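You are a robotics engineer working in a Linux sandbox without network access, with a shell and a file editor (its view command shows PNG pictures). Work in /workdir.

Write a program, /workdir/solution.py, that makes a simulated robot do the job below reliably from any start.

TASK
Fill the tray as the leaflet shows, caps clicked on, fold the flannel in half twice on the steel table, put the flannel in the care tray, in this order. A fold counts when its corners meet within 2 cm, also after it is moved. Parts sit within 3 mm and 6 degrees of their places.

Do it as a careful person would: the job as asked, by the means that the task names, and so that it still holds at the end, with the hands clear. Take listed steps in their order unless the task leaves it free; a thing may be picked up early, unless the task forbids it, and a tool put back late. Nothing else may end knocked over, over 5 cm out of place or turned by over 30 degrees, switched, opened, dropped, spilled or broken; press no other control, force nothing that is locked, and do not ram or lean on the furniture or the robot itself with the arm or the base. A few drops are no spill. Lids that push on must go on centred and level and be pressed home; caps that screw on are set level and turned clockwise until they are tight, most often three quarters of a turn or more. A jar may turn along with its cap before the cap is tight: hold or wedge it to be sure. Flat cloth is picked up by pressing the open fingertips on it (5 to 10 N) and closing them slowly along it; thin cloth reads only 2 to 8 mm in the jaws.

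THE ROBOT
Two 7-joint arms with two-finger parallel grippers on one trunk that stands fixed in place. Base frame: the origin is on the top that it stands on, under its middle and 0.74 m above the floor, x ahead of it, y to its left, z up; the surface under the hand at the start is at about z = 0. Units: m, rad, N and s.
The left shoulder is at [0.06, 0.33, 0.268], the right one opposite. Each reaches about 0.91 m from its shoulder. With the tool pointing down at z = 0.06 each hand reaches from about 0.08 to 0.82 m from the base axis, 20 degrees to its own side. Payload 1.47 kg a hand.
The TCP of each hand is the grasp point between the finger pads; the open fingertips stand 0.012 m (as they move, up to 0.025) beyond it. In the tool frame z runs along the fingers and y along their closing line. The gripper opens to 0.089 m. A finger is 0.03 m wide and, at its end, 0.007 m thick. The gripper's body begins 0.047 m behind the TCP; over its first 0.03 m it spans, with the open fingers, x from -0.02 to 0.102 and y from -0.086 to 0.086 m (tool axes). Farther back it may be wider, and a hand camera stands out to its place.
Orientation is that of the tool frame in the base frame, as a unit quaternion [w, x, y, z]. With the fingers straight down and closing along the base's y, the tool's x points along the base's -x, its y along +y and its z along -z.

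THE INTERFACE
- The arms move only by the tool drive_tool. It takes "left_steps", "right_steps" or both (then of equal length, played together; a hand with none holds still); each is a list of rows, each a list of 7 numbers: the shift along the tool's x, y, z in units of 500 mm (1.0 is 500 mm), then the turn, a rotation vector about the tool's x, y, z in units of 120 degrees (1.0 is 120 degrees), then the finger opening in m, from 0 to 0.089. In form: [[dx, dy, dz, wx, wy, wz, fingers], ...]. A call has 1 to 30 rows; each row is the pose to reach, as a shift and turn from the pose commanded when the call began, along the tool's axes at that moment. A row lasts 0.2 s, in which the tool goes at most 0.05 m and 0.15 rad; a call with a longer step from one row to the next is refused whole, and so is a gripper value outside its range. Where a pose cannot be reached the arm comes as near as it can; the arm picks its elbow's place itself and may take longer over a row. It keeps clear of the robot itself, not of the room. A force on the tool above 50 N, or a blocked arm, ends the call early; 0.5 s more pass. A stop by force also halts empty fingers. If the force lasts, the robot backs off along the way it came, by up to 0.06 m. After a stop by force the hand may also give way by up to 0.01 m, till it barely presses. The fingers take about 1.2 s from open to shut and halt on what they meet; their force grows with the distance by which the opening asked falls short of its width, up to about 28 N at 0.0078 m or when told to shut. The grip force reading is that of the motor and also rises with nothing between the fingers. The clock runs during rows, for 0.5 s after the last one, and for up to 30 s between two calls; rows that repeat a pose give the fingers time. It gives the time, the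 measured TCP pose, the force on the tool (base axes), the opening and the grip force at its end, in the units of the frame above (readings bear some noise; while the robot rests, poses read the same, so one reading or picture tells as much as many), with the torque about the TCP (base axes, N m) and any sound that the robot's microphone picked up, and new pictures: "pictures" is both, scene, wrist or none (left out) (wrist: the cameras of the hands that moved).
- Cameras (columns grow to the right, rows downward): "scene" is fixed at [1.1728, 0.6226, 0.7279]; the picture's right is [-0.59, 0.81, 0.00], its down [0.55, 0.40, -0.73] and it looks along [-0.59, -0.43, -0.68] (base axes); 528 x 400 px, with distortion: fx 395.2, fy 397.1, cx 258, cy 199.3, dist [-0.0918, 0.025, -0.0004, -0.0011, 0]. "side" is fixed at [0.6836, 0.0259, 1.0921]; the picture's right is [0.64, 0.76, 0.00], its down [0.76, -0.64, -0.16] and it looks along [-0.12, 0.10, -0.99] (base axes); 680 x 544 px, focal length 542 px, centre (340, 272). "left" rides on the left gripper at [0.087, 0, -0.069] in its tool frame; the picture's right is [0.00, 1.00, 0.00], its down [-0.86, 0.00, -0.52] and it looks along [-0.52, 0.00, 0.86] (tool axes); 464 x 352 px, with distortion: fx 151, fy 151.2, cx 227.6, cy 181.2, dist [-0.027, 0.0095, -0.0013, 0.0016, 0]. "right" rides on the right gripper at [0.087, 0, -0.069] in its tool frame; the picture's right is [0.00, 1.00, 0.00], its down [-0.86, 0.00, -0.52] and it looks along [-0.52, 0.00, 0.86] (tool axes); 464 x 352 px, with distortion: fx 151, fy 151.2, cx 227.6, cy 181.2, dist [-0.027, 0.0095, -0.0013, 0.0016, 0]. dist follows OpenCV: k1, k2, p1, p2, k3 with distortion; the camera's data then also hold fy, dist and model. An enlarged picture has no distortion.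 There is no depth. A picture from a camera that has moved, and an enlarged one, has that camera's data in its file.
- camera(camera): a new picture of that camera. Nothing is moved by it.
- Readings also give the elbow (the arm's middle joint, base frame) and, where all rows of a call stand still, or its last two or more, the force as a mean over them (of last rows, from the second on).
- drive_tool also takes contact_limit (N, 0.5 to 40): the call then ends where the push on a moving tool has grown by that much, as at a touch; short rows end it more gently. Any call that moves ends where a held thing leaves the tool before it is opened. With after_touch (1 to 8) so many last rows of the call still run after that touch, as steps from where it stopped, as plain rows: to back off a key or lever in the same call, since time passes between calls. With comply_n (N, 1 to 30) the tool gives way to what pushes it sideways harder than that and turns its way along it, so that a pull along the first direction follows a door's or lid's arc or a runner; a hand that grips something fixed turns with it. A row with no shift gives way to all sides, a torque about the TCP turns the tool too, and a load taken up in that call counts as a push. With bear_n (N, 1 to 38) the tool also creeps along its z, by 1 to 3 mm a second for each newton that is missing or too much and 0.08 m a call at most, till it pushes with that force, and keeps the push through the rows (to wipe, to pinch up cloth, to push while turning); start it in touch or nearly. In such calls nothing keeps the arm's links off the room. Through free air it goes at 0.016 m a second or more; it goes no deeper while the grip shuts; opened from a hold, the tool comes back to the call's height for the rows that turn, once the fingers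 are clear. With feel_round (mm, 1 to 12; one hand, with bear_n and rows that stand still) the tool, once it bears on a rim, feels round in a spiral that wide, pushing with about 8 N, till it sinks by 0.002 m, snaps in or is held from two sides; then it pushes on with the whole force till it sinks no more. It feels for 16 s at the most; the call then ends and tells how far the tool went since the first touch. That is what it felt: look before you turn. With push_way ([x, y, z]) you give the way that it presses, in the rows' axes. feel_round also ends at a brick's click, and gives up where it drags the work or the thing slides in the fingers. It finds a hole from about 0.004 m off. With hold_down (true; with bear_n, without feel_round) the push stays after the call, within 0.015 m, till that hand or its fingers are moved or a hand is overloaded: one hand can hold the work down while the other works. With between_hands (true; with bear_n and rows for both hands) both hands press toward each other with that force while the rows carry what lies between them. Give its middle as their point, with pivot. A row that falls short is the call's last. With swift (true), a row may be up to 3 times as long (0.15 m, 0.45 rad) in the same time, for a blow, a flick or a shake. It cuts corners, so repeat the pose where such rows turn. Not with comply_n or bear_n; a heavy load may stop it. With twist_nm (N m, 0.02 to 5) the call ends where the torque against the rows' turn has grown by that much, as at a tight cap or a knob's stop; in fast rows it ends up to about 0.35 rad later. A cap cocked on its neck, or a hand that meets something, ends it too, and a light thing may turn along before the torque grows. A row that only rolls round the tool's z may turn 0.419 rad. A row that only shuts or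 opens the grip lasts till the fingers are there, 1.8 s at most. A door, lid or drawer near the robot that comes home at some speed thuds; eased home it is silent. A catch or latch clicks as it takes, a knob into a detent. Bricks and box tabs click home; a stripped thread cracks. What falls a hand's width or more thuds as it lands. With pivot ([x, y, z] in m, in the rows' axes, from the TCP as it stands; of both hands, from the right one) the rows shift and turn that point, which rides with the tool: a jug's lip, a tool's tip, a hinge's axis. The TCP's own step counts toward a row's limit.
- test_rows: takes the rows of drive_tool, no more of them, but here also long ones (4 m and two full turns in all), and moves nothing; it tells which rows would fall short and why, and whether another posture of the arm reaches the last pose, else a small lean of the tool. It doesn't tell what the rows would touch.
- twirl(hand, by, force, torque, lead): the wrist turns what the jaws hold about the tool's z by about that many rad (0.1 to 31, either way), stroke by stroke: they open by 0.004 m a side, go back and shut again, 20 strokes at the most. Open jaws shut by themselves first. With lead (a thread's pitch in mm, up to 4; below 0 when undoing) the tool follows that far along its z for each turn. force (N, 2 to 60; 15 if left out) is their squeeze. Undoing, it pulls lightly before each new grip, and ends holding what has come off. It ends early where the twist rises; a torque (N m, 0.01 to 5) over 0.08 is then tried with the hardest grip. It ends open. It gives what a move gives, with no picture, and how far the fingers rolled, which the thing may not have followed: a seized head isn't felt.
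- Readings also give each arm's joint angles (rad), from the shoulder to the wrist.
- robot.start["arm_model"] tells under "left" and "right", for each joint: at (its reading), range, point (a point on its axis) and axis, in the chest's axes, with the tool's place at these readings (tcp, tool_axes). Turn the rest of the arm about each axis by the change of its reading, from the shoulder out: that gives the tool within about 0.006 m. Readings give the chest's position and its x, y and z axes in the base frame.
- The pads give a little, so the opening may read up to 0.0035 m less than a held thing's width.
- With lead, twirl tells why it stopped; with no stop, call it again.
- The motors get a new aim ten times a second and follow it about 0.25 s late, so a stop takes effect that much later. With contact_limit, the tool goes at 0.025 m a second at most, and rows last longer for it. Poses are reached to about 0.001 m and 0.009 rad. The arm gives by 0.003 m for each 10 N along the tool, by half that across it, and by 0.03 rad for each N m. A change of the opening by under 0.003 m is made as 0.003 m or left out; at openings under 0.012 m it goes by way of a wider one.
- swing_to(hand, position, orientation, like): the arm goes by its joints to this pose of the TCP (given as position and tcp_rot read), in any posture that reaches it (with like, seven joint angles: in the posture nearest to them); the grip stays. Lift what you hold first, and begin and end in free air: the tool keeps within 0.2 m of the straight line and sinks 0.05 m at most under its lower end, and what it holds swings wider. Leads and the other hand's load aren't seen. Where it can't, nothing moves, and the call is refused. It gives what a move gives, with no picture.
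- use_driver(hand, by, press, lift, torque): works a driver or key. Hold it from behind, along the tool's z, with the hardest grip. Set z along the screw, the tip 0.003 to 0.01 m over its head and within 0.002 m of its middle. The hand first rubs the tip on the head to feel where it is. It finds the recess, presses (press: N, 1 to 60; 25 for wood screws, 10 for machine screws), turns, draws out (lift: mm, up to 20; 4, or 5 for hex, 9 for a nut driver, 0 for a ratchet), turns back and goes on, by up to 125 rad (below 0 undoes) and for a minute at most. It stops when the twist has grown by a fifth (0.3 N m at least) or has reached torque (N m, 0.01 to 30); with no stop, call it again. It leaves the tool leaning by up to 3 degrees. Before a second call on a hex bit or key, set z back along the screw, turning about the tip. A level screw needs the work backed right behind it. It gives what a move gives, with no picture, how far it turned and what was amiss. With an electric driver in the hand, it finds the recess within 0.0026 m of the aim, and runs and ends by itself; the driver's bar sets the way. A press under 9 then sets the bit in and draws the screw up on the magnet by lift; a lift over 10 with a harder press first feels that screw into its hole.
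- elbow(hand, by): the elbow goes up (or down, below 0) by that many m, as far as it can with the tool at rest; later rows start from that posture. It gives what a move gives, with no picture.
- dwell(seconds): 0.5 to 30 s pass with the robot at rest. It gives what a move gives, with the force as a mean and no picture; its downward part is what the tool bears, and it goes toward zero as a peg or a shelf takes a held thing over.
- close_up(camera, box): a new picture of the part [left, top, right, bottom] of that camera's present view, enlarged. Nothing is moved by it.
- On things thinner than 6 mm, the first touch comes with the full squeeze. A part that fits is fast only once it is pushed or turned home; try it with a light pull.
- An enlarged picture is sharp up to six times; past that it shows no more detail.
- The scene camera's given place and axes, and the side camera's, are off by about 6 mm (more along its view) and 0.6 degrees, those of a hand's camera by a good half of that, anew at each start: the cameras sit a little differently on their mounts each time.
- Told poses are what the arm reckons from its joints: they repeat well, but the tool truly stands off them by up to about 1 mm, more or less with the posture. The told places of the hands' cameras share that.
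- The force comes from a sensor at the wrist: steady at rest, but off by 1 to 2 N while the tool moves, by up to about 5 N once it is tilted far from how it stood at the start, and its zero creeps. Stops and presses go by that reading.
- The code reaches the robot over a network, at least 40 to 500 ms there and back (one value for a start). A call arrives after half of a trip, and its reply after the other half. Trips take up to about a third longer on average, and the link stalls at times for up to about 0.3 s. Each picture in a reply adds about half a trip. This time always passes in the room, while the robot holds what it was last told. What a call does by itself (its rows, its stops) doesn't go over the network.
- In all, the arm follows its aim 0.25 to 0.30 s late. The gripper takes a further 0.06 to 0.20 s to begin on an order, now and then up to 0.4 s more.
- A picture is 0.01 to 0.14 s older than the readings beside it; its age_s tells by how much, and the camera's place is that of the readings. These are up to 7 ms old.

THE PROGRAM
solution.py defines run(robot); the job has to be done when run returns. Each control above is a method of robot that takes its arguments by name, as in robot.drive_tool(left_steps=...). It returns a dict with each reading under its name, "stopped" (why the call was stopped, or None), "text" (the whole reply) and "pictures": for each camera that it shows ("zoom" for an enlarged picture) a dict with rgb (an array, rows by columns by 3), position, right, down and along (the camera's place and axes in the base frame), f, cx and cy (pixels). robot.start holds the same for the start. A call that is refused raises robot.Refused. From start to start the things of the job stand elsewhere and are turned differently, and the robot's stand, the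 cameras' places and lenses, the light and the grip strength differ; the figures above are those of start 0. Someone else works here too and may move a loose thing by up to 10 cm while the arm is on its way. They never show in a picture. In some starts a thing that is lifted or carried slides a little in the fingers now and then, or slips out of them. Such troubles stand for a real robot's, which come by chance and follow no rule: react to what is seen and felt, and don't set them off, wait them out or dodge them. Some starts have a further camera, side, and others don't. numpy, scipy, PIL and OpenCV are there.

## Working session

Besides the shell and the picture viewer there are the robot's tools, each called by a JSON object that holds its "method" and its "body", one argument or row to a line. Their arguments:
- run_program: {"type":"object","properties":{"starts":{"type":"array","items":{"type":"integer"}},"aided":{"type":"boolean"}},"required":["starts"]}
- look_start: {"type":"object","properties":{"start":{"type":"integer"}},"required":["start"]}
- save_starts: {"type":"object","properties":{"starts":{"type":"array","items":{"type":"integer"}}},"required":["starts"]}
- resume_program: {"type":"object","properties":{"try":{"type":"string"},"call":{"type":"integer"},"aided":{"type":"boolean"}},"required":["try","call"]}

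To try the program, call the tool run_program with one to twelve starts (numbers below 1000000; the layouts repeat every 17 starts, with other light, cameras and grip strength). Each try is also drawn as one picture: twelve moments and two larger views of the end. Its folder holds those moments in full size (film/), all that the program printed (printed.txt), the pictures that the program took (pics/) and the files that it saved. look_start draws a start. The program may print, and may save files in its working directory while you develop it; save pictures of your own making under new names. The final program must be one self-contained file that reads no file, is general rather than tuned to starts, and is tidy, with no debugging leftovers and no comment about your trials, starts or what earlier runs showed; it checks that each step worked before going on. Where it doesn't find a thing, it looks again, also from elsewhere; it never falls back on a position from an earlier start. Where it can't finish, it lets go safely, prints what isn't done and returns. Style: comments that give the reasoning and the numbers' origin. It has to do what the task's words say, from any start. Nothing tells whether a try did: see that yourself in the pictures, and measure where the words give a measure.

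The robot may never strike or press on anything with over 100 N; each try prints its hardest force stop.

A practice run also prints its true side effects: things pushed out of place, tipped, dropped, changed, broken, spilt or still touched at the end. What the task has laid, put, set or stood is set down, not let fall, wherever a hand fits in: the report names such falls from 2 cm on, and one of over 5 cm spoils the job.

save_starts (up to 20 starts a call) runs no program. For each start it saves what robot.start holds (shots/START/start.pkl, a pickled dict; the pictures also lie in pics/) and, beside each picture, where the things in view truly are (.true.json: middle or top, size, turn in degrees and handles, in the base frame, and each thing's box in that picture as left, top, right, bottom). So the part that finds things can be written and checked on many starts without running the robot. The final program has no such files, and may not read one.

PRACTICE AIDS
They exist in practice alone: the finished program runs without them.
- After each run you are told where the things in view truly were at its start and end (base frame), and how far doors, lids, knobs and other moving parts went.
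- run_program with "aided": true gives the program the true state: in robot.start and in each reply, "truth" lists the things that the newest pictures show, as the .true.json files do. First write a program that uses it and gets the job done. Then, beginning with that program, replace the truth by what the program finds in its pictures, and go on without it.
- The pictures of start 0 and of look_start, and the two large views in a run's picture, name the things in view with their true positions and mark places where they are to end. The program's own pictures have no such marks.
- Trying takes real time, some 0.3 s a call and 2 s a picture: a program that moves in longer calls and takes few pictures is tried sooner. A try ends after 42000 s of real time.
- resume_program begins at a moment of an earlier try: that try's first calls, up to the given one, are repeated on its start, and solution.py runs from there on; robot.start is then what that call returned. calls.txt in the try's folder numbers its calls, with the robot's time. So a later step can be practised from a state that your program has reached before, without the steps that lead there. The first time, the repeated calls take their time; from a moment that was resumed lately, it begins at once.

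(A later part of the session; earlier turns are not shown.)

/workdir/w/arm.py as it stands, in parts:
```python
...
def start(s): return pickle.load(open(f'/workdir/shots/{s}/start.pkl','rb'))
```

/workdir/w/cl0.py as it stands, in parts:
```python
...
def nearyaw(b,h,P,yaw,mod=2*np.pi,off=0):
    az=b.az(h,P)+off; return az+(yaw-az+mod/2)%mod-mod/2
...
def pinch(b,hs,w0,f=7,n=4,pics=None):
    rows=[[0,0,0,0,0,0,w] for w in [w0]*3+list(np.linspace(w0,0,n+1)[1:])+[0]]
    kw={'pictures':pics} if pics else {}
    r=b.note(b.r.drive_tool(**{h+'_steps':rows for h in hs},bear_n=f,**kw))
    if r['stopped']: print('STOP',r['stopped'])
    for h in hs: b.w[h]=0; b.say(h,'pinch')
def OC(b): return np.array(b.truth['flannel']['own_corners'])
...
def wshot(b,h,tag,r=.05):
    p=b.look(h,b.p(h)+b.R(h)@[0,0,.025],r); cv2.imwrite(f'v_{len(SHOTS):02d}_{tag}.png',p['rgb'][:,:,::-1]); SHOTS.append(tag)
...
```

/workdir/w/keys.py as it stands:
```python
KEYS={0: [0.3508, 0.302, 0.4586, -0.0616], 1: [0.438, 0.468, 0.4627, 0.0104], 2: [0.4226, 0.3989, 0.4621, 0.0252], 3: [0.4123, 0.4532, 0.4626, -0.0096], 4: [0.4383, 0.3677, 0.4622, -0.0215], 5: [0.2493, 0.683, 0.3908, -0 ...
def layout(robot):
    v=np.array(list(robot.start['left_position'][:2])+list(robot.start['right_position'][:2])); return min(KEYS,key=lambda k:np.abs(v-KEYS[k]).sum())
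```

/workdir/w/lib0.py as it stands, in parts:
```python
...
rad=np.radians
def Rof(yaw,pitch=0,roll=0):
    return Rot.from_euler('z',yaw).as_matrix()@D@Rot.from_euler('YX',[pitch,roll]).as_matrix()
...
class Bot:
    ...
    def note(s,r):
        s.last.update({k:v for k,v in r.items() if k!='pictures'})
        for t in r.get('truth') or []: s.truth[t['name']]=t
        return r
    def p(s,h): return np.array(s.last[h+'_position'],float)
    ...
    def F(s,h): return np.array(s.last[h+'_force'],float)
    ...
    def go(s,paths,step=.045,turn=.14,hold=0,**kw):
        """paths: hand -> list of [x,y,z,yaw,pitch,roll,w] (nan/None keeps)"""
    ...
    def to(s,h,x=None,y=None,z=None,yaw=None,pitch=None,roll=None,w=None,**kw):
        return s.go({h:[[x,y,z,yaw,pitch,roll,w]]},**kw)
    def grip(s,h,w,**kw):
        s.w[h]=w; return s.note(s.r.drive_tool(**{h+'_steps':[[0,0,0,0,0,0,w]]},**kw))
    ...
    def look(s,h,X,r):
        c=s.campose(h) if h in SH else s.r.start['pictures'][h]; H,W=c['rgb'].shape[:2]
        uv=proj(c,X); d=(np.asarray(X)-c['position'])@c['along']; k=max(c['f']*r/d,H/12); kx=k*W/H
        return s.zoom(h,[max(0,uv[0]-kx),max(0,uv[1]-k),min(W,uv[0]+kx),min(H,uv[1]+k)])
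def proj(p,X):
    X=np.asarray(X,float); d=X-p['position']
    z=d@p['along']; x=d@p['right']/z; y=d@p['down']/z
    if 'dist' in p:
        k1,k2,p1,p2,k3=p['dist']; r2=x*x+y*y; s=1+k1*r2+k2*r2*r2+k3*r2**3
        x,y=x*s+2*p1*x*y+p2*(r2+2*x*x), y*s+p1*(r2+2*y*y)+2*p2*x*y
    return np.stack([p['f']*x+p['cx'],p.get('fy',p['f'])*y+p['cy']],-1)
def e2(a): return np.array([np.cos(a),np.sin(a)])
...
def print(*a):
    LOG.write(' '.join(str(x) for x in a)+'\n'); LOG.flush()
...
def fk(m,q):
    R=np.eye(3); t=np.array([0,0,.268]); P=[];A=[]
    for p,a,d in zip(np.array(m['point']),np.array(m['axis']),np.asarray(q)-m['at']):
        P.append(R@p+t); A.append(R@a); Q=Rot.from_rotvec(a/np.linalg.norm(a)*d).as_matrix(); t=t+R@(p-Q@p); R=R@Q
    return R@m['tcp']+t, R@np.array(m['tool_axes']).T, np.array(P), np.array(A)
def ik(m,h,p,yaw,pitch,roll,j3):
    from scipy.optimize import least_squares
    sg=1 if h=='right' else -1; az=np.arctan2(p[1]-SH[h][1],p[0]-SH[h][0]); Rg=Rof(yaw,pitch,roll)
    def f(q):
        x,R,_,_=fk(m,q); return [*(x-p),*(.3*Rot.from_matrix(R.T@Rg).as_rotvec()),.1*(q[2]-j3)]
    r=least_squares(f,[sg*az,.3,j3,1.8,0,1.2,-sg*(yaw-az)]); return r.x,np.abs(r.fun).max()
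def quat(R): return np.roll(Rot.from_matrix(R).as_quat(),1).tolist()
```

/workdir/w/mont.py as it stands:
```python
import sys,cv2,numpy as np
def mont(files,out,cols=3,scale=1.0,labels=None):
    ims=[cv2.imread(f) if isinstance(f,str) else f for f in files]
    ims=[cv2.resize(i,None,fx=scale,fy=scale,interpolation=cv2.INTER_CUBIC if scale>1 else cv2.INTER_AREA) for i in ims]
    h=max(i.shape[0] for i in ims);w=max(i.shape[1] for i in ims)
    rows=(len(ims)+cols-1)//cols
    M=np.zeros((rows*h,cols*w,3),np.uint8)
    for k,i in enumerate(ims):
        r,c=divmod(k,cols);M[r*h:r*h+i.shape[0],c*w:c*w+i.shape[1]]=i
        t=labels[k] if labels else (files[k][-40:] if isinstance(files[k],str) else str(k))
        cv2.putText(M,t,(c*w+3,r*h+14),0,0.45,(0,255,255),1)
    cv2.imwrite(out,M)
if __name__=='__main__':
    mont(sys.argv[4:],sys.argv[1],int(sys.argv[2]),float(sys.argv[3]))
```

View /workdir/w/m1.png

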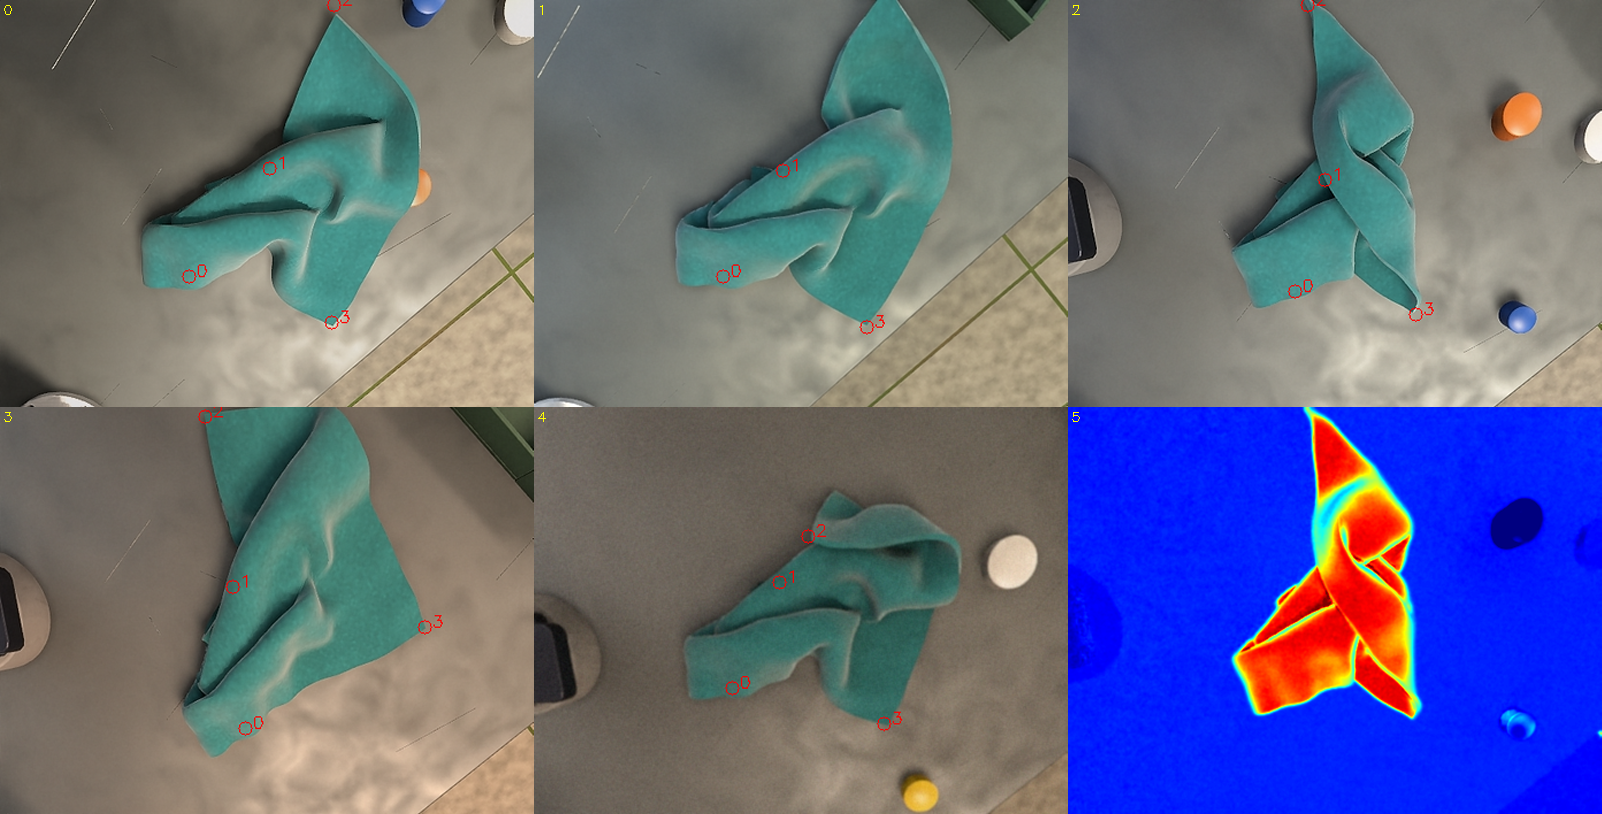

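```bash
cd /workdir; cat >> w/cl0.py <<'E'
def teal(p):
    L=np.log(cv2.GaussianBlur(p['rgb'].astype(np.float32),(0,0),.8)+8); return L[...,1]-.65*L[...,0]-.35*L[...,2]
def bisector(p,c,r=.04):
    g=np.dstack(np.meshgrid(np.arange(-r,r,.001),np.arange(-r,r,.001))); X=np.dstack([g+c[:2],np.full(g.shape[:2],c[2])]); uv=proj(p,X).astype(np.float32)
    m=(cv2.remap(teal(p),uv[...,0],uv[...,1],1)>.3)&(np.linalg.norm(g,axis=2)<r); d=g[m].mean(0); return np.arctan2(d[1],d[0])
def swivel(m,q):
    x,R,P,A=fk(m,q); s=np.array([.06,.33,.268]); a=P[4]-s; a/=np.linalg.norm(a); e=P[3]-s; e-=a*(e@a)
    up=np.array([0,0,1.])-a*a[2]; up/=np.linalg.norm(up); return round(np.degrees(np.arctan2(e@np.cross(up,a),e@up)))
E
cat > w/e4.py <<'E'
def run(robot):
    b=Bot(robot); k=layout(robot); m=robot.start['arm_model']['left']; h='right'
    def el(tag): print(tag,b.last['t'],swivel(m,b.last['left_joint angles']),b.last['left_joint angles'][:3],b.last['left_elbow'][2])
    b.go({'left':[[N,N,.37,N,N,N,N],[.58,.30,.33,rad(-45),0,0,N],[.66,.33,.25,rad(-45),0,0,N]]}); el('out')
    if k in(1,6,9,13):
        for by in(.2,-.02,.2): r=b.note(robot.elbow(hand='left',by=by)); el(f'elbow {by}')
        print(r['text'].split('\n')[-1])
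    else:
        q,e=ik(m,'left',b.p('left'),rad(-45),0,0,-.6)
        try: r=b.note(robot.swing_to(hand='left',position=b.p('left').tolist(),orientation=quat(Rof(rad(-45))),like=q.tolist())); el('swing')
        except robot.Refused as e: print('refused',e)
    # name: closing direction from the bisector, centre along bisector, centre across, opening
    V={'A':(0,.045,0,.05),'B':(0,.055,0,.07),'C':(0,.015,0,.06),'D':(90,.035,0,.05),'E':(90,.025,0,.08),'F':(45,.028,0,.06),'G':(0,.035,0,.03),'H':(45,.045,0,.04)}
    plan={1:('A7','C7','G7'),2:('B7','E7','H7'),3:('C7','D7','A10'),6:('D7','F7','B5'),9:('E5','A5','F10'),10:('F7','B10','C4'),12:('H7','C10','D10'),15:('A10','G10','E10')}[k]
    for v in plan:
        ang,al,ac,w0=V[v[0]]; F=float(v[1:]); c=OC(b)[3]
        b.go({h:[[N,N,.12,N,N,N,.089],[*c[:2],.12,N,0,0,.089]]}); p=b.look(h,c,.08); c=OC(b)[3]; a=bisector(p,c)
        P=c[:2]+al*e2(a); y=nearyaw(b,h,P,a+rad(ang)+np.pi/2,np.pi)
        b.go({h:[[*P,.08,y,0,0,w0],[*P,.036,y,0,0,w0]]}); t=b.last['t']
        b.note(robot.drive_tool(right_steps=[[0,0,0,0,0,0,w0]]*3,bear_n=F)); s=f"{v} corner z {c[2]} | touch dt {b.last['t']-t:.1f} z {b.p(h)[2]:.4f} F {b.F(h)[2]}"; wshot(b,h,v+'a',.045)
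        ws=list(np.linspace(w0,0,int(w0/.004)+1)[1:]); n=len(ws)*2//3
        for part,tag in((ws[:n],'b'),(ws[n:]+[0],'c')):
            t=b.last['t']; b.note(robot.drive_tool(right_steps=[[0,0,0,0,0,0,w] for w in part],bear_n=F)); b.w[h]=part[-1]
            s+=f" | dt {b.last['t']-t:.1f} z {b.p(h)[2]:.4f} F {b.F(h)[2]} w {b.last['right_width']}"
            if tag=='b': wshot(b,h,v+tag,.045)
        b.to(h,z=.07,step=.02); wshot(b,h,v+'d',.045); print(s,'| lifted w',b.last['right_width'],'corner',OC(b)[3]-b.p(h))
        b.to(h,z=.036,step=.02); b.grip(h,.06)
E
cat w/lib0.py w/keys.py w/cl0.py w/e4.py > solution.py
```

```text
(no output)
```

{"method": "run_program", "body": {
  "starts": [1,2,3,6,9,10,12,15],
  "aided": true
}}

```text
start 1: the program ran to its end; ended at 71 s after 42 calls; force stops 0; side effects: none; picture: runs/007_start1/film.png
truly, at the start (base frame, m): antiseptic spray bottle middle [0.781, 0.289, 0.042], turned 151.0 degrees; mouth drops bottle middle [0.684, 0.411, 0.036], turned -120.0 degrees; wound gel jar middle [0.746, 0.341, 0.026], turned 117.0 degrees; wound powder shaker middle [0.662, 0.643, 0.033], turned -53.0 degrees; swab tube middle [0.639, 0.468, 0.038], turned 72.0 degrees; orange cap middle [0.399, -0.066, 0.013], turned -65.0 degrees; blue cap middle [0.396, 0.066, 0.012], turned 29.0 degrees; white cap middle [0.475, 0.062, 0.008], turned 84.0 degrees; yellow cap middle [0.574, 0.066, 0.009], turned -115.0 degrees; red cap middle [0.61, 0.138, 0.01], turned -94.0 degrees; flannel middle [0.28, -0.085, 0.019], its own corners [[0.206, -0.148, 0.003], [0.281, -0.054, 0.003], [0.328, 0.054, 0.021], [0.343, -0.192, 0.003]], 35% lying open; steel table top [0.322, 0.244, 0.0], turned 45.0 degrees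; care tray inside top [0.534, 0.291, 0.004], turned -142.0 degrees; leaflet middle [0.321, 0.545, 0.133], turned 45.0 degrees; care tray middle [0.517, 0.313, 0.017], turned -142.0 degrees
truly, at the end (base frame, m): antiseptic spray bottle middle [0.781, 0.289, 0.042], turned 151.0 degrees; mouth drops bottle middle [0.684, 0.411, 0.036], turned -120.0 degrees; wound gel jar middle [0.746, 0.341, 0.026], turned 117.0 degrees; wound powder shaker middle [0.662, 0.643, 0.033], turned -53.0 degrees; swab tube middle [0.639, 0.468, 0.038], turned 72.0 degrees; orange cap middle [0.399, -0.067, 0.013], turned -64.0 degrees; blue cap middle [0.396, 0.066, 0.012], turned 29.0 degrees; white cap middle [0.475, 0.062, 0.008], turned 84.0 degrees; yellow cap middle [0.574, 0.066, 0.009], turned -115.0 degrees; red cap middle [0.61, 0.138, 0.01], turned -94.0 degrees; flannel middle [0.282, -0.097, 0.016], its own corners [[0.206, -0.148, 0.003], [0.281, -0.054, 0.003], [0.352, 0.049, 0.023], [0.373, -0.22, 0.005]], 45% lying open; steel table top [0.322, 0.244, 0.0], turned 45.0 degrees; care tray inside top [0.534, 0.291, 0.004], turned -142.0 degrees; care tray middle [0.517, 0.313, 0.017], turned -142.0 degrees; leaflet middle [0.321, 0.545, 0.133], turned 45.0 degrees

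start 2: the program ran to its end; ended at 91 s after 40 calls; force stops 0; side effects: ck flannel is still touched; picture: runs/007_start2/film.png
truly, at the start (base frame, m): antiseptic spray bottle middle [0.715, 0.514, 0.042], turned 46.0 degrees; mouth drops bottle middle [0.543, 0.5, 0.036], turned 46.0 degrees; wound gel jar middle [0.57, 0.446, 0.026], turned 104.0 degrees; wound powder shaker middle [0.834, 0.405, 0.033], turned 36.0 degrees; swab tube middle [0.625, 0.37, 0.038], turned 36.0 degrees; orange cap middle [0.676, 0.386, 0.013], turned 70.0 degrees; blue cap middle [0.726, 0.344, 0.012], turned -106.0 degrees; white cap middle [0.639, 0.123, 0.008], turned 57.0 degrees; yellow cap middle [0.578, 0.025, 0.009], turned 6.0 degrees; red cap middle [0.716, 0.232, 0.01], turned -109.0 degrees; flannel middle [0.32, -0.075, 0.019], its own corners [[0.244, -0.137, 0.003], [0.302, -0.046, 0.003], [0.379, 0.071, 0.032], [0.381, -0.187, 0.003]], 38% lying open; steel table top [0.322, 0.244, 0.0], turned 45.0 degrees; care tray inside top [0.448, 0.21, 0.004], turned 144.0 degrees; leaflet middle [0.369, 0.562, 0.133], turned 46.0 degrees; care tray middle [0.464, 0.232, 0.017], turned 144.0 degrees
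truly, at the end (base frame, m): antiseptic spray bottle middle [0.715, 0.514, 0.042], turned 46.0 degrees; mouth drops bottle middle [0.543, 0.5, 0.036], turned 46.0 degrees; wound gel jar middle [0.57, 0.446, 0.026], turned 104.0 degrees; wound powder shaker middle [0.834, 0.405, 0.033], turned 36.0 degrees; swab tube middle [0.625, 0.37, 0.038], turned 36.0 degrees; orange cap middle [0.676, 0.386, 0.013], turned 70.0 degrees; blue cap middle [0.726, 0.344, 0.012], turned -106.0 degrees; white cap middle [0.639, 0.123, 0.008], turned 57.0 degrees; yellow cap middle [0.578, 0.025, 0.009], turned 6.0 degrees; red cap middle [0.716, 0.232, 0.01], turned -109.0 degrees; flannel middle [0.325, -0.088, 0.016], its own corners [[0.244, -0.137, 0.003], [0.301, -0.046, 0.003], [0.441, 0.048, 0.003], [0.369, -0.223, 0.004]], 45% lying open; steel table top [0.322, 0.244, 0.0], turned 45.0 degrees; care tray inside top [0.448, 0.21, 0.004], turned 144.0 degrees; care tray middle [0.464, 0.232, 0.017], turned 144.0 degrees; leaflet middle [0.369, 0.562, 0.133], turned 46.0 degrees

start 3: the program ran to its end; ended at 78 s after 39 calls; force stops 0; side effects: none; picture: runs/007_start3/film.png
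truly, at the start (base frame, m): antiseptic spray bottle middle [0.777, 0.538, 0.042], turned 136.0 degrees; mouth drops bottle middle [0.68, 0.198, 0.036], turned -47.0 degrees; wound gel jar middle [0.798, 0.446, 0.026], turned 117.0 degrees; wound powder shaker middle [0.591, 0.531, 0.033], turned 11.0 degrees; swab tube middle [0.713, 0.44, 0.038], turned -55.0 degrees; orange cap middle [0.413, 0.036, 0.013], turned -50.0 degrees; blue cap middle [0.492, 0.111, 0.012], turned -95.0 degrees; white cap middle [0.32, 0.167, 0.008], turned -136.0 degrees; yellow cap middle [0.531, 0.018, 0.009], turned -37.0 degrees; red cap middle [0.58, 0.041, 0.01], turned -87.0 degrees; flannel middle [0.258, 0.002, 0.02], its own corners [[0.194, -0.067, 0.003], [0.243, 0.028, 0.003], [0.295, 0.145, 0.003], [0.33, -0.096, 0.003]], 35% lying open; steel table top [0.322, 0.244, 0.0], turned 45.0 degrees; care tray inside top [0.513, 0.336, 0.004], turned 45.0 degrees; leaflet middle [0.297, 0.515, 0.133], turned 57.0 degrees; care tray middle [0.532, 0.316, 0.017], turned 45.0 degrees
truly, at the end (base frame, m): antiseptic spray bottle middle [0.777, 0.538, 0.042], turned 136.0 degrees; mouth drops bottle middle [0.68, 0.198, 0.036], turned -47.0 degrees; wound gel jar middle [0.798, 0.446, 0.026], turned 117.0 degrees; wound powder shaker middle [0.591, 0.531, 0.033], turned 11.0 degrees; swab tube middle [0.713, 0.44, 0.038], turned -55.0 degrees; orange cap middle [0.414, 0.036, 0.013], turned -50.0 degrees; blue cap middle [0.492, 0.111, 0.012], turned -95.0 degrees; white cap middle [0.32, 0.167, 0.008], turned -136.0 degrees; yellow cap middle [0.531, 0.018, 0.009], turned -37.0 degrees; red cap middle [0.58, 0.041, 0.01], turned -87.0 degrees; flannel middle [0.273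, -0.018, 0.015], its own corners [[0.194, -0.067, 0.003], [0.244, 0.028, 0.003], [0.349, 0.136, 0.003], [0.382, -0.145, 0.005]], 50% lying open; steel table top [0.322, 0.244, 0.0], turned 45.0 degrees; care tray inside top [0.513, 0.336, 0.004], turned 45.0 degrees; care tray middle [0.532, 0.316, 0.017], turned 45.0 degrees; leaflet middle [0.297, 0.515, 0.133], turned 57.0 degrees

start 6: the program ran to its end; ended at 69 s after 41 calls; force stops 0; side effects: none; picture: runs/007_start6/film.png
truly, at the start (base frame, m): antiseptic spray bottle middle [0.764, 0.228, 0.042], turned -13.0 degrees; mouth drops bottle middle [0.722, 0.327, 0.036], turned -16.0 degrees; wound gel jar middle [0.769, 0.447, 0.026], turned -83.0 degrees; wound powder shaker middle [0.594, 0.497, 0.033], turned -15.0 degrees; swab tube middle [0.609, 0.418, 0.038], turned -113.0 degrees; orange cap middle [0.73, 0.12, 0.013], turned -28.0 degrees; blue cap middle [0.44, -0.147, 0.012], turned 11.0 degrees; white cap middle [0.441, -0.06, 0.008], turned 113.0 degrees; yellow cap middle [0.473, 0.029, 0.009], turned -112.0 degrees; red cap middle [0.62, 0.063, 0.01], turned 145.0 degrees; flannel middle [0.274, -0.024, 0.017], its own corners [[0.236, -0.119, 0.003], [0.245, -0.015, 0.003], [0.244, 0.138, 0.003], [0.397, -0.085, 0.003]], 38% lying open; steel table top [0.322, 0.173, 0.0], turned 45.0 degrees; care tray inside top [0.513, 0.265, 0.004], turned 45.0 degrees; leaflet middle [0.34, 0.494, 0.133], turned 41.0 degrees; care tray middle [0.532, 0.246, 0.017], turned 45.0 degrees
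truly, at the end (base frame, m): antiseptic spray bottle middle [0.764, 0.228, 0.042], turned -13.0 degrees; mouth drops bottle middle [0.722, 0.327, 0.036], turned -16.0 degrees; wound gel jar middle [0.769, 0.447, 0.026], turned -83.0 degrees; wound powder shaker middle [0.594, 0.497, 0.033], turned -15.0 degrees; swab tube middle [0.609, 0.418, 0.038], turned -113.0 degrees; orange cap middle [0.73, 0.12, 0.013], turned -28.0 degrees; blue cap middle [0.44, -0.147, 0.012], turned 11.0 degrees; white cap middle [0.466, -0.038, 0.008], turned 151.0 degrees; yellow cap middle [0.473, 0.029, 0.009], turned -112.0 degrees; red cap middle [0.62, 0.063, 0.01], turned 145.0 degrees; flannel middle [0.29, -0.033, 0.013], its own corners [[0.238, -0.12, 0.003], [0.245, -0.015, 0.003], [0.28, 0.142, 0.003], [0.446, -0.092, 0.005]], 51% lying open; steel table top [0.322, 0.173, 0.0], turned 45.0 degrees; care tray inside top [0.513, 0.265, 0.004], turned 45.0 degrees; care tray middle [0.532, 0.246, 0.017], turned 45.0 degrees; leaflet middle [0.34, 0.494, 0.133], turned 41.0 degrees

start 9: the program ran to its end; ended at 83 s after 42 calls; force stops 0; side effects: ck flannel is still touched; picture: runs/007_start9/film.png
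truly, at the start (base frame, m): antiseptic spray bottle middle [0.666, 0.515, 0.042], turned -40.0 degrees; mouth drops bottle middle [0.578, 0.498, 0.036], turned 65.0 degrees; wound gel jar middle [0.672, 0.221, 0.026], turned 85.0 degrees; wound powder shaker middle [0.735, 0.278, 0.033], turned 177.0 degrees; swab tube middle [0.624, 0.469, 0.038], turned -147.0 degrees; orange cap middle [0.439, 0.132, 0.013], turned 75.0 degrees; blue cap middle [0.363, 0.176, 0.012], turned -158.0 degrees; white cap middle [0.374, 0.024, 0.008], turned -153.0 degrees; yellow cap middle [0.507, 0.029, 0.009], turned 78.0 degrees; red cap middle [0.522, 0.127, 0.01], turned 139.0 degrees; flannel middle [0.215, -0.002, 0.018], its own corners [[0.187, -0.097, 0.003], [0.19, 0.025, 0.003], [0.178, 0.143, 0.003], [0.33, -0.053, 0.003]], 36% lying open; steel table top [0.286, 0.279, 0.0], turned 45.0 degrees; care tray inside top [0.477, 0.371, 0.004], turned 45.0 degrees; leaflet middle [0.328, 0.55, 0.133], turned 42.0 degrees; care tray middle [0.497, 0.352, 0.017], turned 45.0 degrees
truly, at the end (base frame, m): antiseptic spray bottle middle [0.666, 0.515, 0.042], turned -40.0 degrees; mouth drops bottle middle [0.578, 0.498, 0.036], turned 65.0 degrees; wound gel jar middle [0.672, 0.221, 0.026], turned 85.0 degrees; wound powder shaker middle [0.735, 0.278, 0.033], turned 177.0 degrees; swab tube middle [0.624, 0.469, 0.038], turned -147.0 degrees; orange cap middle [0.439, 0.132, 0.013], turned 75.0 degrees; blue cap middle [0.363, 0.176, 0.012], turned -158.0 degrees; white cap middle [0.374, 0.024, 0.008], turned -153.0 degrees; yellow cap middle [0.507, 0.029, 0.009], turned 78.0 degrees; red cap middle [0.522, 0.127, 0.01], turned 139.0 degrees; flannel middle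 [0.23, -0.014, 0.015], its own corners [[0.186, -0.098, 0.003], [0.19, 0.025, 0.003], [0.221, 0.154, 0.003], [0.348, -0.078, 0.018]], 47% lying open; steel table top [0.286, 0.279, 0.0], turned 45.0 degrees; care tray inside top [0.477, 0.371, 0.004], turned 45.0 degrees; care tray middle [0.497, 0.352, 0.017], turned 45.0 degrees; leaflet middle [0.328, 0.55, 0.133], turned 42.0 degrees

start 10: the program ran to its end; ended at 92 s after 38 calls; force stops 0; side effects: ck flannel is still touched; picture: runs/007_start10/film.png
truly, at the start (base frame, m): antiseptic spray bottle middle [0.627, 0.553, 0.042], turned -117.0 degrees; mouth drops bottle middle [0.703, 0.628, 0.036], turned 8.0 degrees; wound gel jar middle [0.652, 0.217, 0.026], turned -147.0 degrees; wound powder shaker middle [0.561, 0.575, 0.033], turned -147.0 degrees; swab tube middle [0.788, 0.435, 0.038], turned 132.0 degrees; orange cap middle [0.721, 0.3, 0.013], turned -31.0 degrees; blue cap middle [0.363, 0.027, 0.012], turned 54.0 degrees; white cap middle [0.41, -0.034, 0.008], turned 51.0 degrees; yellow cap middle [0.463, 0.021, 0.009], turned 76.0 degrees; red cap middle [0.356, 0.192, 0.01], turned -134.0 degrees; flannel middle [0.229, 0.049, 0.018], its own corners [[0.197, -0.051, 0.003], [0.202, 0.075, 0.003], [0.197, 0.201, 0.003], [0.34, -0.006, 0.003]], 36% lying open; steel table top [0.286, 0.279, 0.0], turned 45.0 degrees; care tray inside top [0.477, 0.371, 0.004], turned 45.0 degrees; care tray middle [0.497, 0.352, 0.017], turned 45.0 degrees; leaflet middle [0.306, 0.585, 0.133], turned 37.0 degrees
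truly, at the end (base frame, m): antiseptic spray bottle middle [0.627, 0.553, 0.042], turned -117.0 degrees; mouth drops bottle middle [0.703, 0.628, 0.036], turned 8.0 degrees; wound gel jar middle [0.652, 0.217, 0.026], turned -147.0 degrees; wound powder shaker middle [0.561, 0.575, 0.033], turned -147.0 degrees; swab tube middle [0.788, 0.435, 0.038], turned 132.0 degrees; orange cap middle [0.721, 0.3, 0.013], turned -31.0 degrees; blue cap middle [0.384, 0.034, 0.013], turned 117.0 degrees; white cap middle [0.41, -0.034, 0.008], turned 51.0 degrees; yellow cap middle [0.463, 0.021, 0.009], turned 76.0 degrees; red cap middle [0.356, 0.192, 0.01], turned -134.0 degrees; flannel middle [0.246, 0.041, 0.014], its own corners [[0.197, -0.051, 0.003], [0.202, 0.074, 0.003], [0.228, 0.211, 0.003], [0.383, -0.012, 0.03]], 49% lying open; steel table top [0.286, 0.279, 0.0], turned 45.0 degrees; care tray inside top [0.477, 0.371, 0.004], turned 45.0 degrees; care tray middle [0.497, 0.352, 0.017], turned 45.0 degrees

start 12: the program ran to its end; ended at 70 s after 39 calls; force stops 0; side effects: none; picture: runs/007_start12/film.png
truly, at the start (base frame, m): antiseptic spray bottle middle [0.662, 0.192, 0.042], turned -55.0 degrees; mouth drops bottle middle [0.783, 0.526, 0.036], turned 175.0 degrees; wound gel jar middle [0.746, 0.248, 0.026], turned 41.0 degrees; wound powder shaker middle [0.703, 0.496, 0.033], turned 51.0 degrees; swab tube middle [0.742, 0.44, 0.038], turned 66.0 degrees; orange cap middle [0.712, 0.401, 0.013], turned -41.0 degrees; blue cap middle [0.79, 0.328, 0.012], turned -38.0 degrees; white cap middle [0.649, 0.118, 0.008], turned -142.0 degrees; yellow cap middle [0.485, 0.128, 0.009], turned -78.0 degrees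; red cap middle [0.575, 0.119, 0.01], turned -66.0 degrees; flannel middle [0.323, -0.04, 0.018], its own corners [[0.292, -0.132, 0.003], [0.296, -0.014, 0.003], [0.292, 0.108, 0.003], [0.432, -0.098, 0.003]], 37% lying open; steel table top [0.322, 0.244, 0.0], turned 45.0 degrees; care tray inside top [0.513, 0.336, 0.004], turned 45.0 degrees; leaflet middle [0.323, 0.49, 0.133], turned 41.0 degrees; care tray middle [0.532, 0.316, 0.017], turned 45.0 degrees
truly, at the end (base frame, m): antiseptic spray bottle middle [0.662, 0.192, 0.042], turned -55.0 degrees; mouth drops bottle middle [0.783, 0.526, 0.036], turned 175.0 degrees; wound gel jar middle [0.746, 0.248, 0.026], turned 41.0 degrees; wound powder shaker middle [0.703, 0.496, 0.033], turned 51.0 degrees; swab tube middle [0.742, 0.44, 0.038], turned 66.0 degrees; orange cap middle [0.712, 0.401, 0.013], turned -41.0 degrees; blue cap middle [0.79, 0.328, 0.012], turned -38.0 degrees; white cap middle [0.649, 0.118, 0.008], turned -142.0 degrees; yellow cap middle [0.485, 0.128, 0.009], turned -78.0 degrees; red cap middle [0.575, 0.119, 0.01], turned -66.0 degrees; flannel middle [0.343, -0.05, 0.013], its own corners [[0.296, -0.133, 0.003], [0.296, -0.015, 0.003], [0.345, 0.12, 0.003], [0.496, -0.113, 0.003]], 50% lying open; steel table top [0.322, 0.244, 0.0], turned 45.0 degrees; care tray inside top [0.513, 0.336, 0.004], turned 45.0 degrees; care tray middle [0.532, 0.316, 0.017], turned 45.0 degrees; leaflet middle [0.323, 0.49, 0.133], turned 41.0 degrees

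start 15: the program ran to its end; ended at 83 s after 39 calls; force stops 0; side effects: none; picture: runs/007_start15/film.png
truly, at the start (base frame, m): antiseptic spray bottle middle [0.691, 0.483, 0.042], turned -80.0 degrees; mouth drops bottle middle [0.48, 0.486, 0.036], turned 65.0 degrees; wound gel jar middle [0.743, 0.545, 0.026], turned -175.0 degrees; wound powder shaker middle [0.602, 0.493, 0.033], turned -94.0 degrees; swab tube middle [0.662, 0.353, 0.038], turned 160.0 degrees; orange cap middle [0.757, 0.33, 0.013], turned 4.0 degrees; blue cap middle [0.691, 0.191, 0.012], turned -132.0 degrees; white cap middle [0.548, 0.018, 0.008], turned -9.0 degrees; yellow cap middle [0.608, 0.07, 0.009], turned 92.0 degrees; red cap middle [0.649, 0.128, 0.01], turned -67.0 degrees; flannel middle [0.243, -0.001, 0.017], its own corners [[0.22, -0.106, 0.003], [0.211, 0.021, 0.003], [0.193, 0.143, 0.003], [0.383, -0.012, 0.003]], 40% lying open; steel table top [0.322, 0.244, 0.0], turned 45.0 degrees; care tray inside top [0.436, 0.267, 0.004], turned 52.0 degrees; leaflet middle [0.3, 0.528, 0.133], turned 52.0 degrees; care tray middle [0.458, 0.25, 0.017], turned 52.0 degrees
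truly, at the end (base frame, m): antiseptic spray bottle middle [0.691, 0.483, 0.042], turned -80.0 degrees; mouth drops bottle middle [0.48, 0.486, 0.036], turned 65.0 degrees; wound gel jar middle [0.743, 0.545, 0.026], turned -175.0 degrees; wound powder shaker middle [0.602, 0.493, 0.033], turned -94.0 degrees; swab tube middle [0.662, 0.353, 0.038], turned 160.0 degrees; orange cap middle [0.757, 0.33, 0.013], turned 4.0 degrees; blue cap middle [0.691, 0.191, 0.012], turned -132.0 degrees; white cap middle [0.548, 0.018, 0.008], turned -9.0 degrees; yellow cap middle [0.608, 0.07, 0.009], turned 92.0 degrees; red cap middle [0.649, 0.128, 0.01], turned -67.0 degrees; flannel middle [0.273, -0.005, 0.014], its own corners [[0.241, -0.103, 0.003], [0.206, 0.018, 0.003], [0.254, 0.169, 0.003], [0.432, -0.03, 0.024]], 50% lying open; steel table top [0.322, 0.244, 0.0], turned 45.0 degrees; care tray inside top [0.436, 0.267, 0.004], turned 52.0 degrees; care tray middle [0.458, 0.25, 0.017], turned 52.0 degrees; leaflet middle [0.3, 0.528, 0.133], turned 52.0 degrees
```

```bash
cd /workdir; for s in 1 2 3 6 9 10 12 15; do echo "== $s"; cut -c1-220 runs/007_start$s/log.txt; done
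```

```text
== 1
out 8.2 16 [-0.398, 0.501, 0.545] 0.5039
elbow 0.2 9.4 6 [-0.175, 0.452, 0.232] 0.5092
elbow -0.02 10.9 27 [-0.599, 0.583, 0.852] 0.4939
elbow 0.2 12.3 11 [-0.288, 0.468, 0.386] 0.5079
chest axes: [[1.0, 0.0, 0.0], [0.0, 1.0, 0.0], [0.0, 0.0, 1.0]]
A7 corner z 0.003 | touch dt 1.8 z 0.0280 F 1.0 | dt 4.3 z 0.0289 F 5.4 w 0.0159 | dt 7.5 z 0.0284 F 8.9 w 0.0059 | lifted w 0.0059 corner [ 0.0047 -0.0149 -0.0453]
C7 corner z 0.007 | touch dt 1.3 z 0.0275 F -0.2 | dt 4.9 z 0.0282 F 7.9 w 0.0204 | dt 3.1 z 0.0282 F 7.5 w 0.0033 | lifted w 0.0022 corner [ 0.0043  0.0017 -0.0138]
G7 corner z 0.01 | touch dt 1.3 z 0.0288 F 3.3 | dt 2.6 z 0.0287 F 6.8 w 0.0126 | dt 2.7 z 0.0284 F 7.2 w 0.0044 | lifted w 0.0044 corner [ 0.0104 -0.0208 -0.0293]
== 2
out 8.0 21 [-0.506, 0.532, 0.702] 0.5
swing 10.4 -18 [0.452, 0.515, -0.621] 0.5019
B7 corner z 0.003 | touch dt 1.3 z 0.0268 F 0.1 | dt 4.6 z 0.0286 F 8.0 w 0.0245 | dt 8.0 z 0.0285 F 6.1 w 0.0063 | lifted w 0.0063 corner [ 0.0062 -0.0128 -0.0504]
E7 corner z 0.006 | touch dt 1.3 z 0.0273 F 0.0 | dt 19.8 z 0.0255 F 7.0 w 0.029 | dt 4.4 z 0.0275 F 7.7 w 0.0049 | lifted w 0.0049 corner [ 0.0081 -0.0293 -0.0133]
H7 corner z 0.003 | touch dt 1.3 z 0.0283 F 2.4 | dt 3.6 z 0.0287 F 7.3 w 0.0161 | dt 3.0 z 0.0283 F 7.0 w 0.0049 | lifted w 0.0049 corner [-0.0116 -0.0309 -0.0388]
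== 3
out 7.9 15 [-0.391, 0.496, 0.532] 0.5041
swing 10.2 -18 [0.449, 0.515, -0.618] 0.5019
C7 corner z 0.003 | touch dt 1.3 z 0.0278 F 0.3 | dt 4.4 z 0.0285 F 6.8 w 0.018 | dt 7.4 z 0.0282 F 6.6 w 0.006 | lifted w 0.006 corner [ 0.0013 -0.0015 -0.0246]
D7 corner z 0.003 | touch dt 1.3 z 0.0277 F 1.2 | dt 4.8 z 0.0288 F 6.7 w 0.0168 | dt 2.7 z 0.0284 F 6.9 w 0.004 | lifted w 0.0035 corner [ 0.023  -0.032  -0.0386]
A10 corner z 0.003 | touch dt 1.3 z 0.0262 F 8.0 | dt 4.6 z 0.0282 F 12.1 w 0.016 | dt 7.4 z 0.0280 F 9.1 w 0.006 | lifted w 0.0053 corner [ 0.005  -0.0093 -0.0445]
== 6
out 5.6 -39 [0.724, 0.698, -1.1] 0.4772
elbow 0.2 6.9 -19 [0.463, 0.515, -0.637] 0.502
elbow -0.02 8.1 -33 [0.668, 0.637, -0.981] 0.4858
elbow 0.2 9.3 -20 [0.496, 0.527, -0.686] 0.501
chest axes: [[1.0, 0.0, 0.0], [0.0, 1.0, 0.0], [0.0, 0.0, 1.0]]
D7 corner z 0.003 | touch dt 1.8 z 0.0279 F 1.1 | dt 3.3 z 0.0288 F 6.6 w 0.0157 | dt 2.8 z 0.0283 F 7.3 w 0.0032 | lifted w 0.0032 corner [ 0.0341 -0.0157 -0.0317]
F7 corner z 0.003 | touch dt 1.2 z 0.0364 F 6.0 | dt 9.2 z 0.0285 F 6.9 w 0.0184 | dt 2.7 z 0.0286 F 6.2 w 0.0064 | lifted w 0.0061 corner [ 0.0234 -0.0028 -0.0439]
B5 corner z 0.003 | touch dt 1.2 z 0.0288 F 0.0 | dt 4.6 z 0.0288 F 5.2 w 0.024 | dt 2.7 z 0.0284 F 5.6 w 0.0051 | lifted w 0.0051 corner [ 0.014  -0.0092 -0.0512]
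== 9
out 9.0 7 [-0.19, 0.452, 0.25] 0.509
elbow 0.2 10.1 7 [-0.19, 0.452, 0.25] 0.509
elbow -0.02 11.6 27 [-0.609, 0.588, 0.867] 0.4931
elbow 0.2 13.2 10 [-0.281, 0.464, 0.375] 0.5078
chest axes: [[1.0, 0.0, 0.0], [0.0, 1.0, 0.0], [0.0, 0.0, 1.0]]
E5 corner z 0.003 | touch dt 1.4 z 0.0296 F 0.0 | dt 5.5 z 0.0276 F 4.1 w 0.0259 | dt 3.1 z 0.0272 F 5.9 w 0.0059 | lifted w 0.0059 corner [ 0.0192 -0.0188 -0.0167]
A5 corner z 0.003 | touch dt 1.4 z 0.0287 F -0.1 | dt 4.9 z 0.0282 F 5.3 w 0.0151 | dt 8.0 z 0.0281 F 5.1 w 0.0065 | lifted w 0.0059 corner [ 0.0058 -0.011  -0.0447]
F10 corner z 0.005 | touch dt 1.4 z 0.0243 F 2.9 | dt 5.6 z 0.0252 F 10.7 w 0.0209 | dt 3.2 z 0.0275 F 10.3 w 0.0059 | lifted w 0.0052 corner [ 0.0004 -0.0199 -0.0214]
== 10
out 5.3 -31 [0.634, 0.625, -0.93] 0.4869
swing 6.8 -18 [0.45, 0.513, -0.621] 0.502
STOP stopped in row 3 (right hand): the held thing left the tool; the commanded pose is now the measured one
F7 corner z 0.003 | touch dt 1.4 z 0.0372 F 5.5 | dt 13.2 z 0.0283 F 6.8 w 0.0199 | dt 7.8 z 0.0280 F 7.0 w 0.0016 | lifted w 0.0004 corner [ 0.0272 -0.0197 -0.0596]
B10 corner z 0.003 | touch dt 1.4 z 0.0244 F 5.0 | dt 10.6 z 0.0281 F 10.4 w 0.0257 | dt 8.2 z 0.0300 F 9.6 w 0.0086 | lifted w 0.0086 corner [ 0.0144 -0.0048 -0.0439]
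C4 corner z 0.009 | touch dt 1.4 z 0.0302 F -0.2 | dt 4.6 z 0.0285 F 4.3 w 0.0195 | dt 7.8 z 0.0282 F 3.8 w 0.0059 | lifted w 0.0059 corner [ 0.     -0.0057 -0.0116]
== 12
out 8.1 12 [-0.328, 0.48, 0.442] 0.5061
swing 10.2 -18 [0.45, 0.511, -0.618] 0.5029
H7 corner z 0.003 | touch dt 1.3 z 0.0286 F 2.5 | dt 3.7 z 0.0287 F 6.8 w 0.0154 | dt 2.9 z 0.0285 F 6.7 w 0.0048 | lifted w 0.0048 corner [ 0.014  -0.0313 -0.0401]
C10 corner z 0.003 | touch dt 1.2 z 0.0248 F 3.2 | dt 3.8 z 0.0283 F 9.5 w 0.0179 | dt 7.3 z 0.0279 F 9.9 w 0.0061 | lifted w 0.0061 corner [ 0.0002 -0.0027 -0.0248]
D10 corner z 0.003 | touch dt 1.3 z 0.0266 F 6.2 | dt 4.1 z 0.0285 F 9.3 w 0.0166 | dt 7.5 z 0.0280 F 10.8 w 0.0048 | lifted w 0.0045 corner [ 0.0324 -0.0165 -0.0444]
== 15
out 8.8 27 [-0.599, 0.59, 0.857] 0.493
swing 11.6 -18 [0.454, 0.515, -0.62] 0.5019
A10 corner z 0.003 | touch dt 1.5 z 0.0265 F 5.3 | dt 4.8 z 0.0283 F 10.7 w 0.0159 | dt 7.9 z 0.0280 F 9.4 w 0.0059 | lifted w 0.0059 corner [ 0.0152 -0.0036 -0.0433]
G10 corner z 0.007 | touch dt 1.5 z 0.0281 F 9.6 | dt 3.3 z 0.0283 F 10.3 w 0.0127 | dt 2.9 z 0.0280 F 10.5 w 0.0049 | lifted w 0.0049 corner [ 0.0164 -0.0017 -0.0415]
E10 corner z 0.006 | touch dt 1.4 z 0.0235 F -0.2 | dt 7.1 z 0.0275 F 9.4 w 0.0275 | dt 9.1 z 0.0273 F 9.8 w 0.0059 | lifted w 0.0059 corner [ 0.0233 -0.0048 -0.0008]
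```

```bash
cd /workdir
python3 w/mont.py w/m1.png 6 .7 runs/007_start3/v_0[0-5]*.png runs/007_start12/v_0[3-5]*.png runs/007_start9/v_0[0-2]*.png runs/007_start6/v_0[3-5]*.png runs/007_start15/v_0[0-2]*.png
```

```text
(no output)
```

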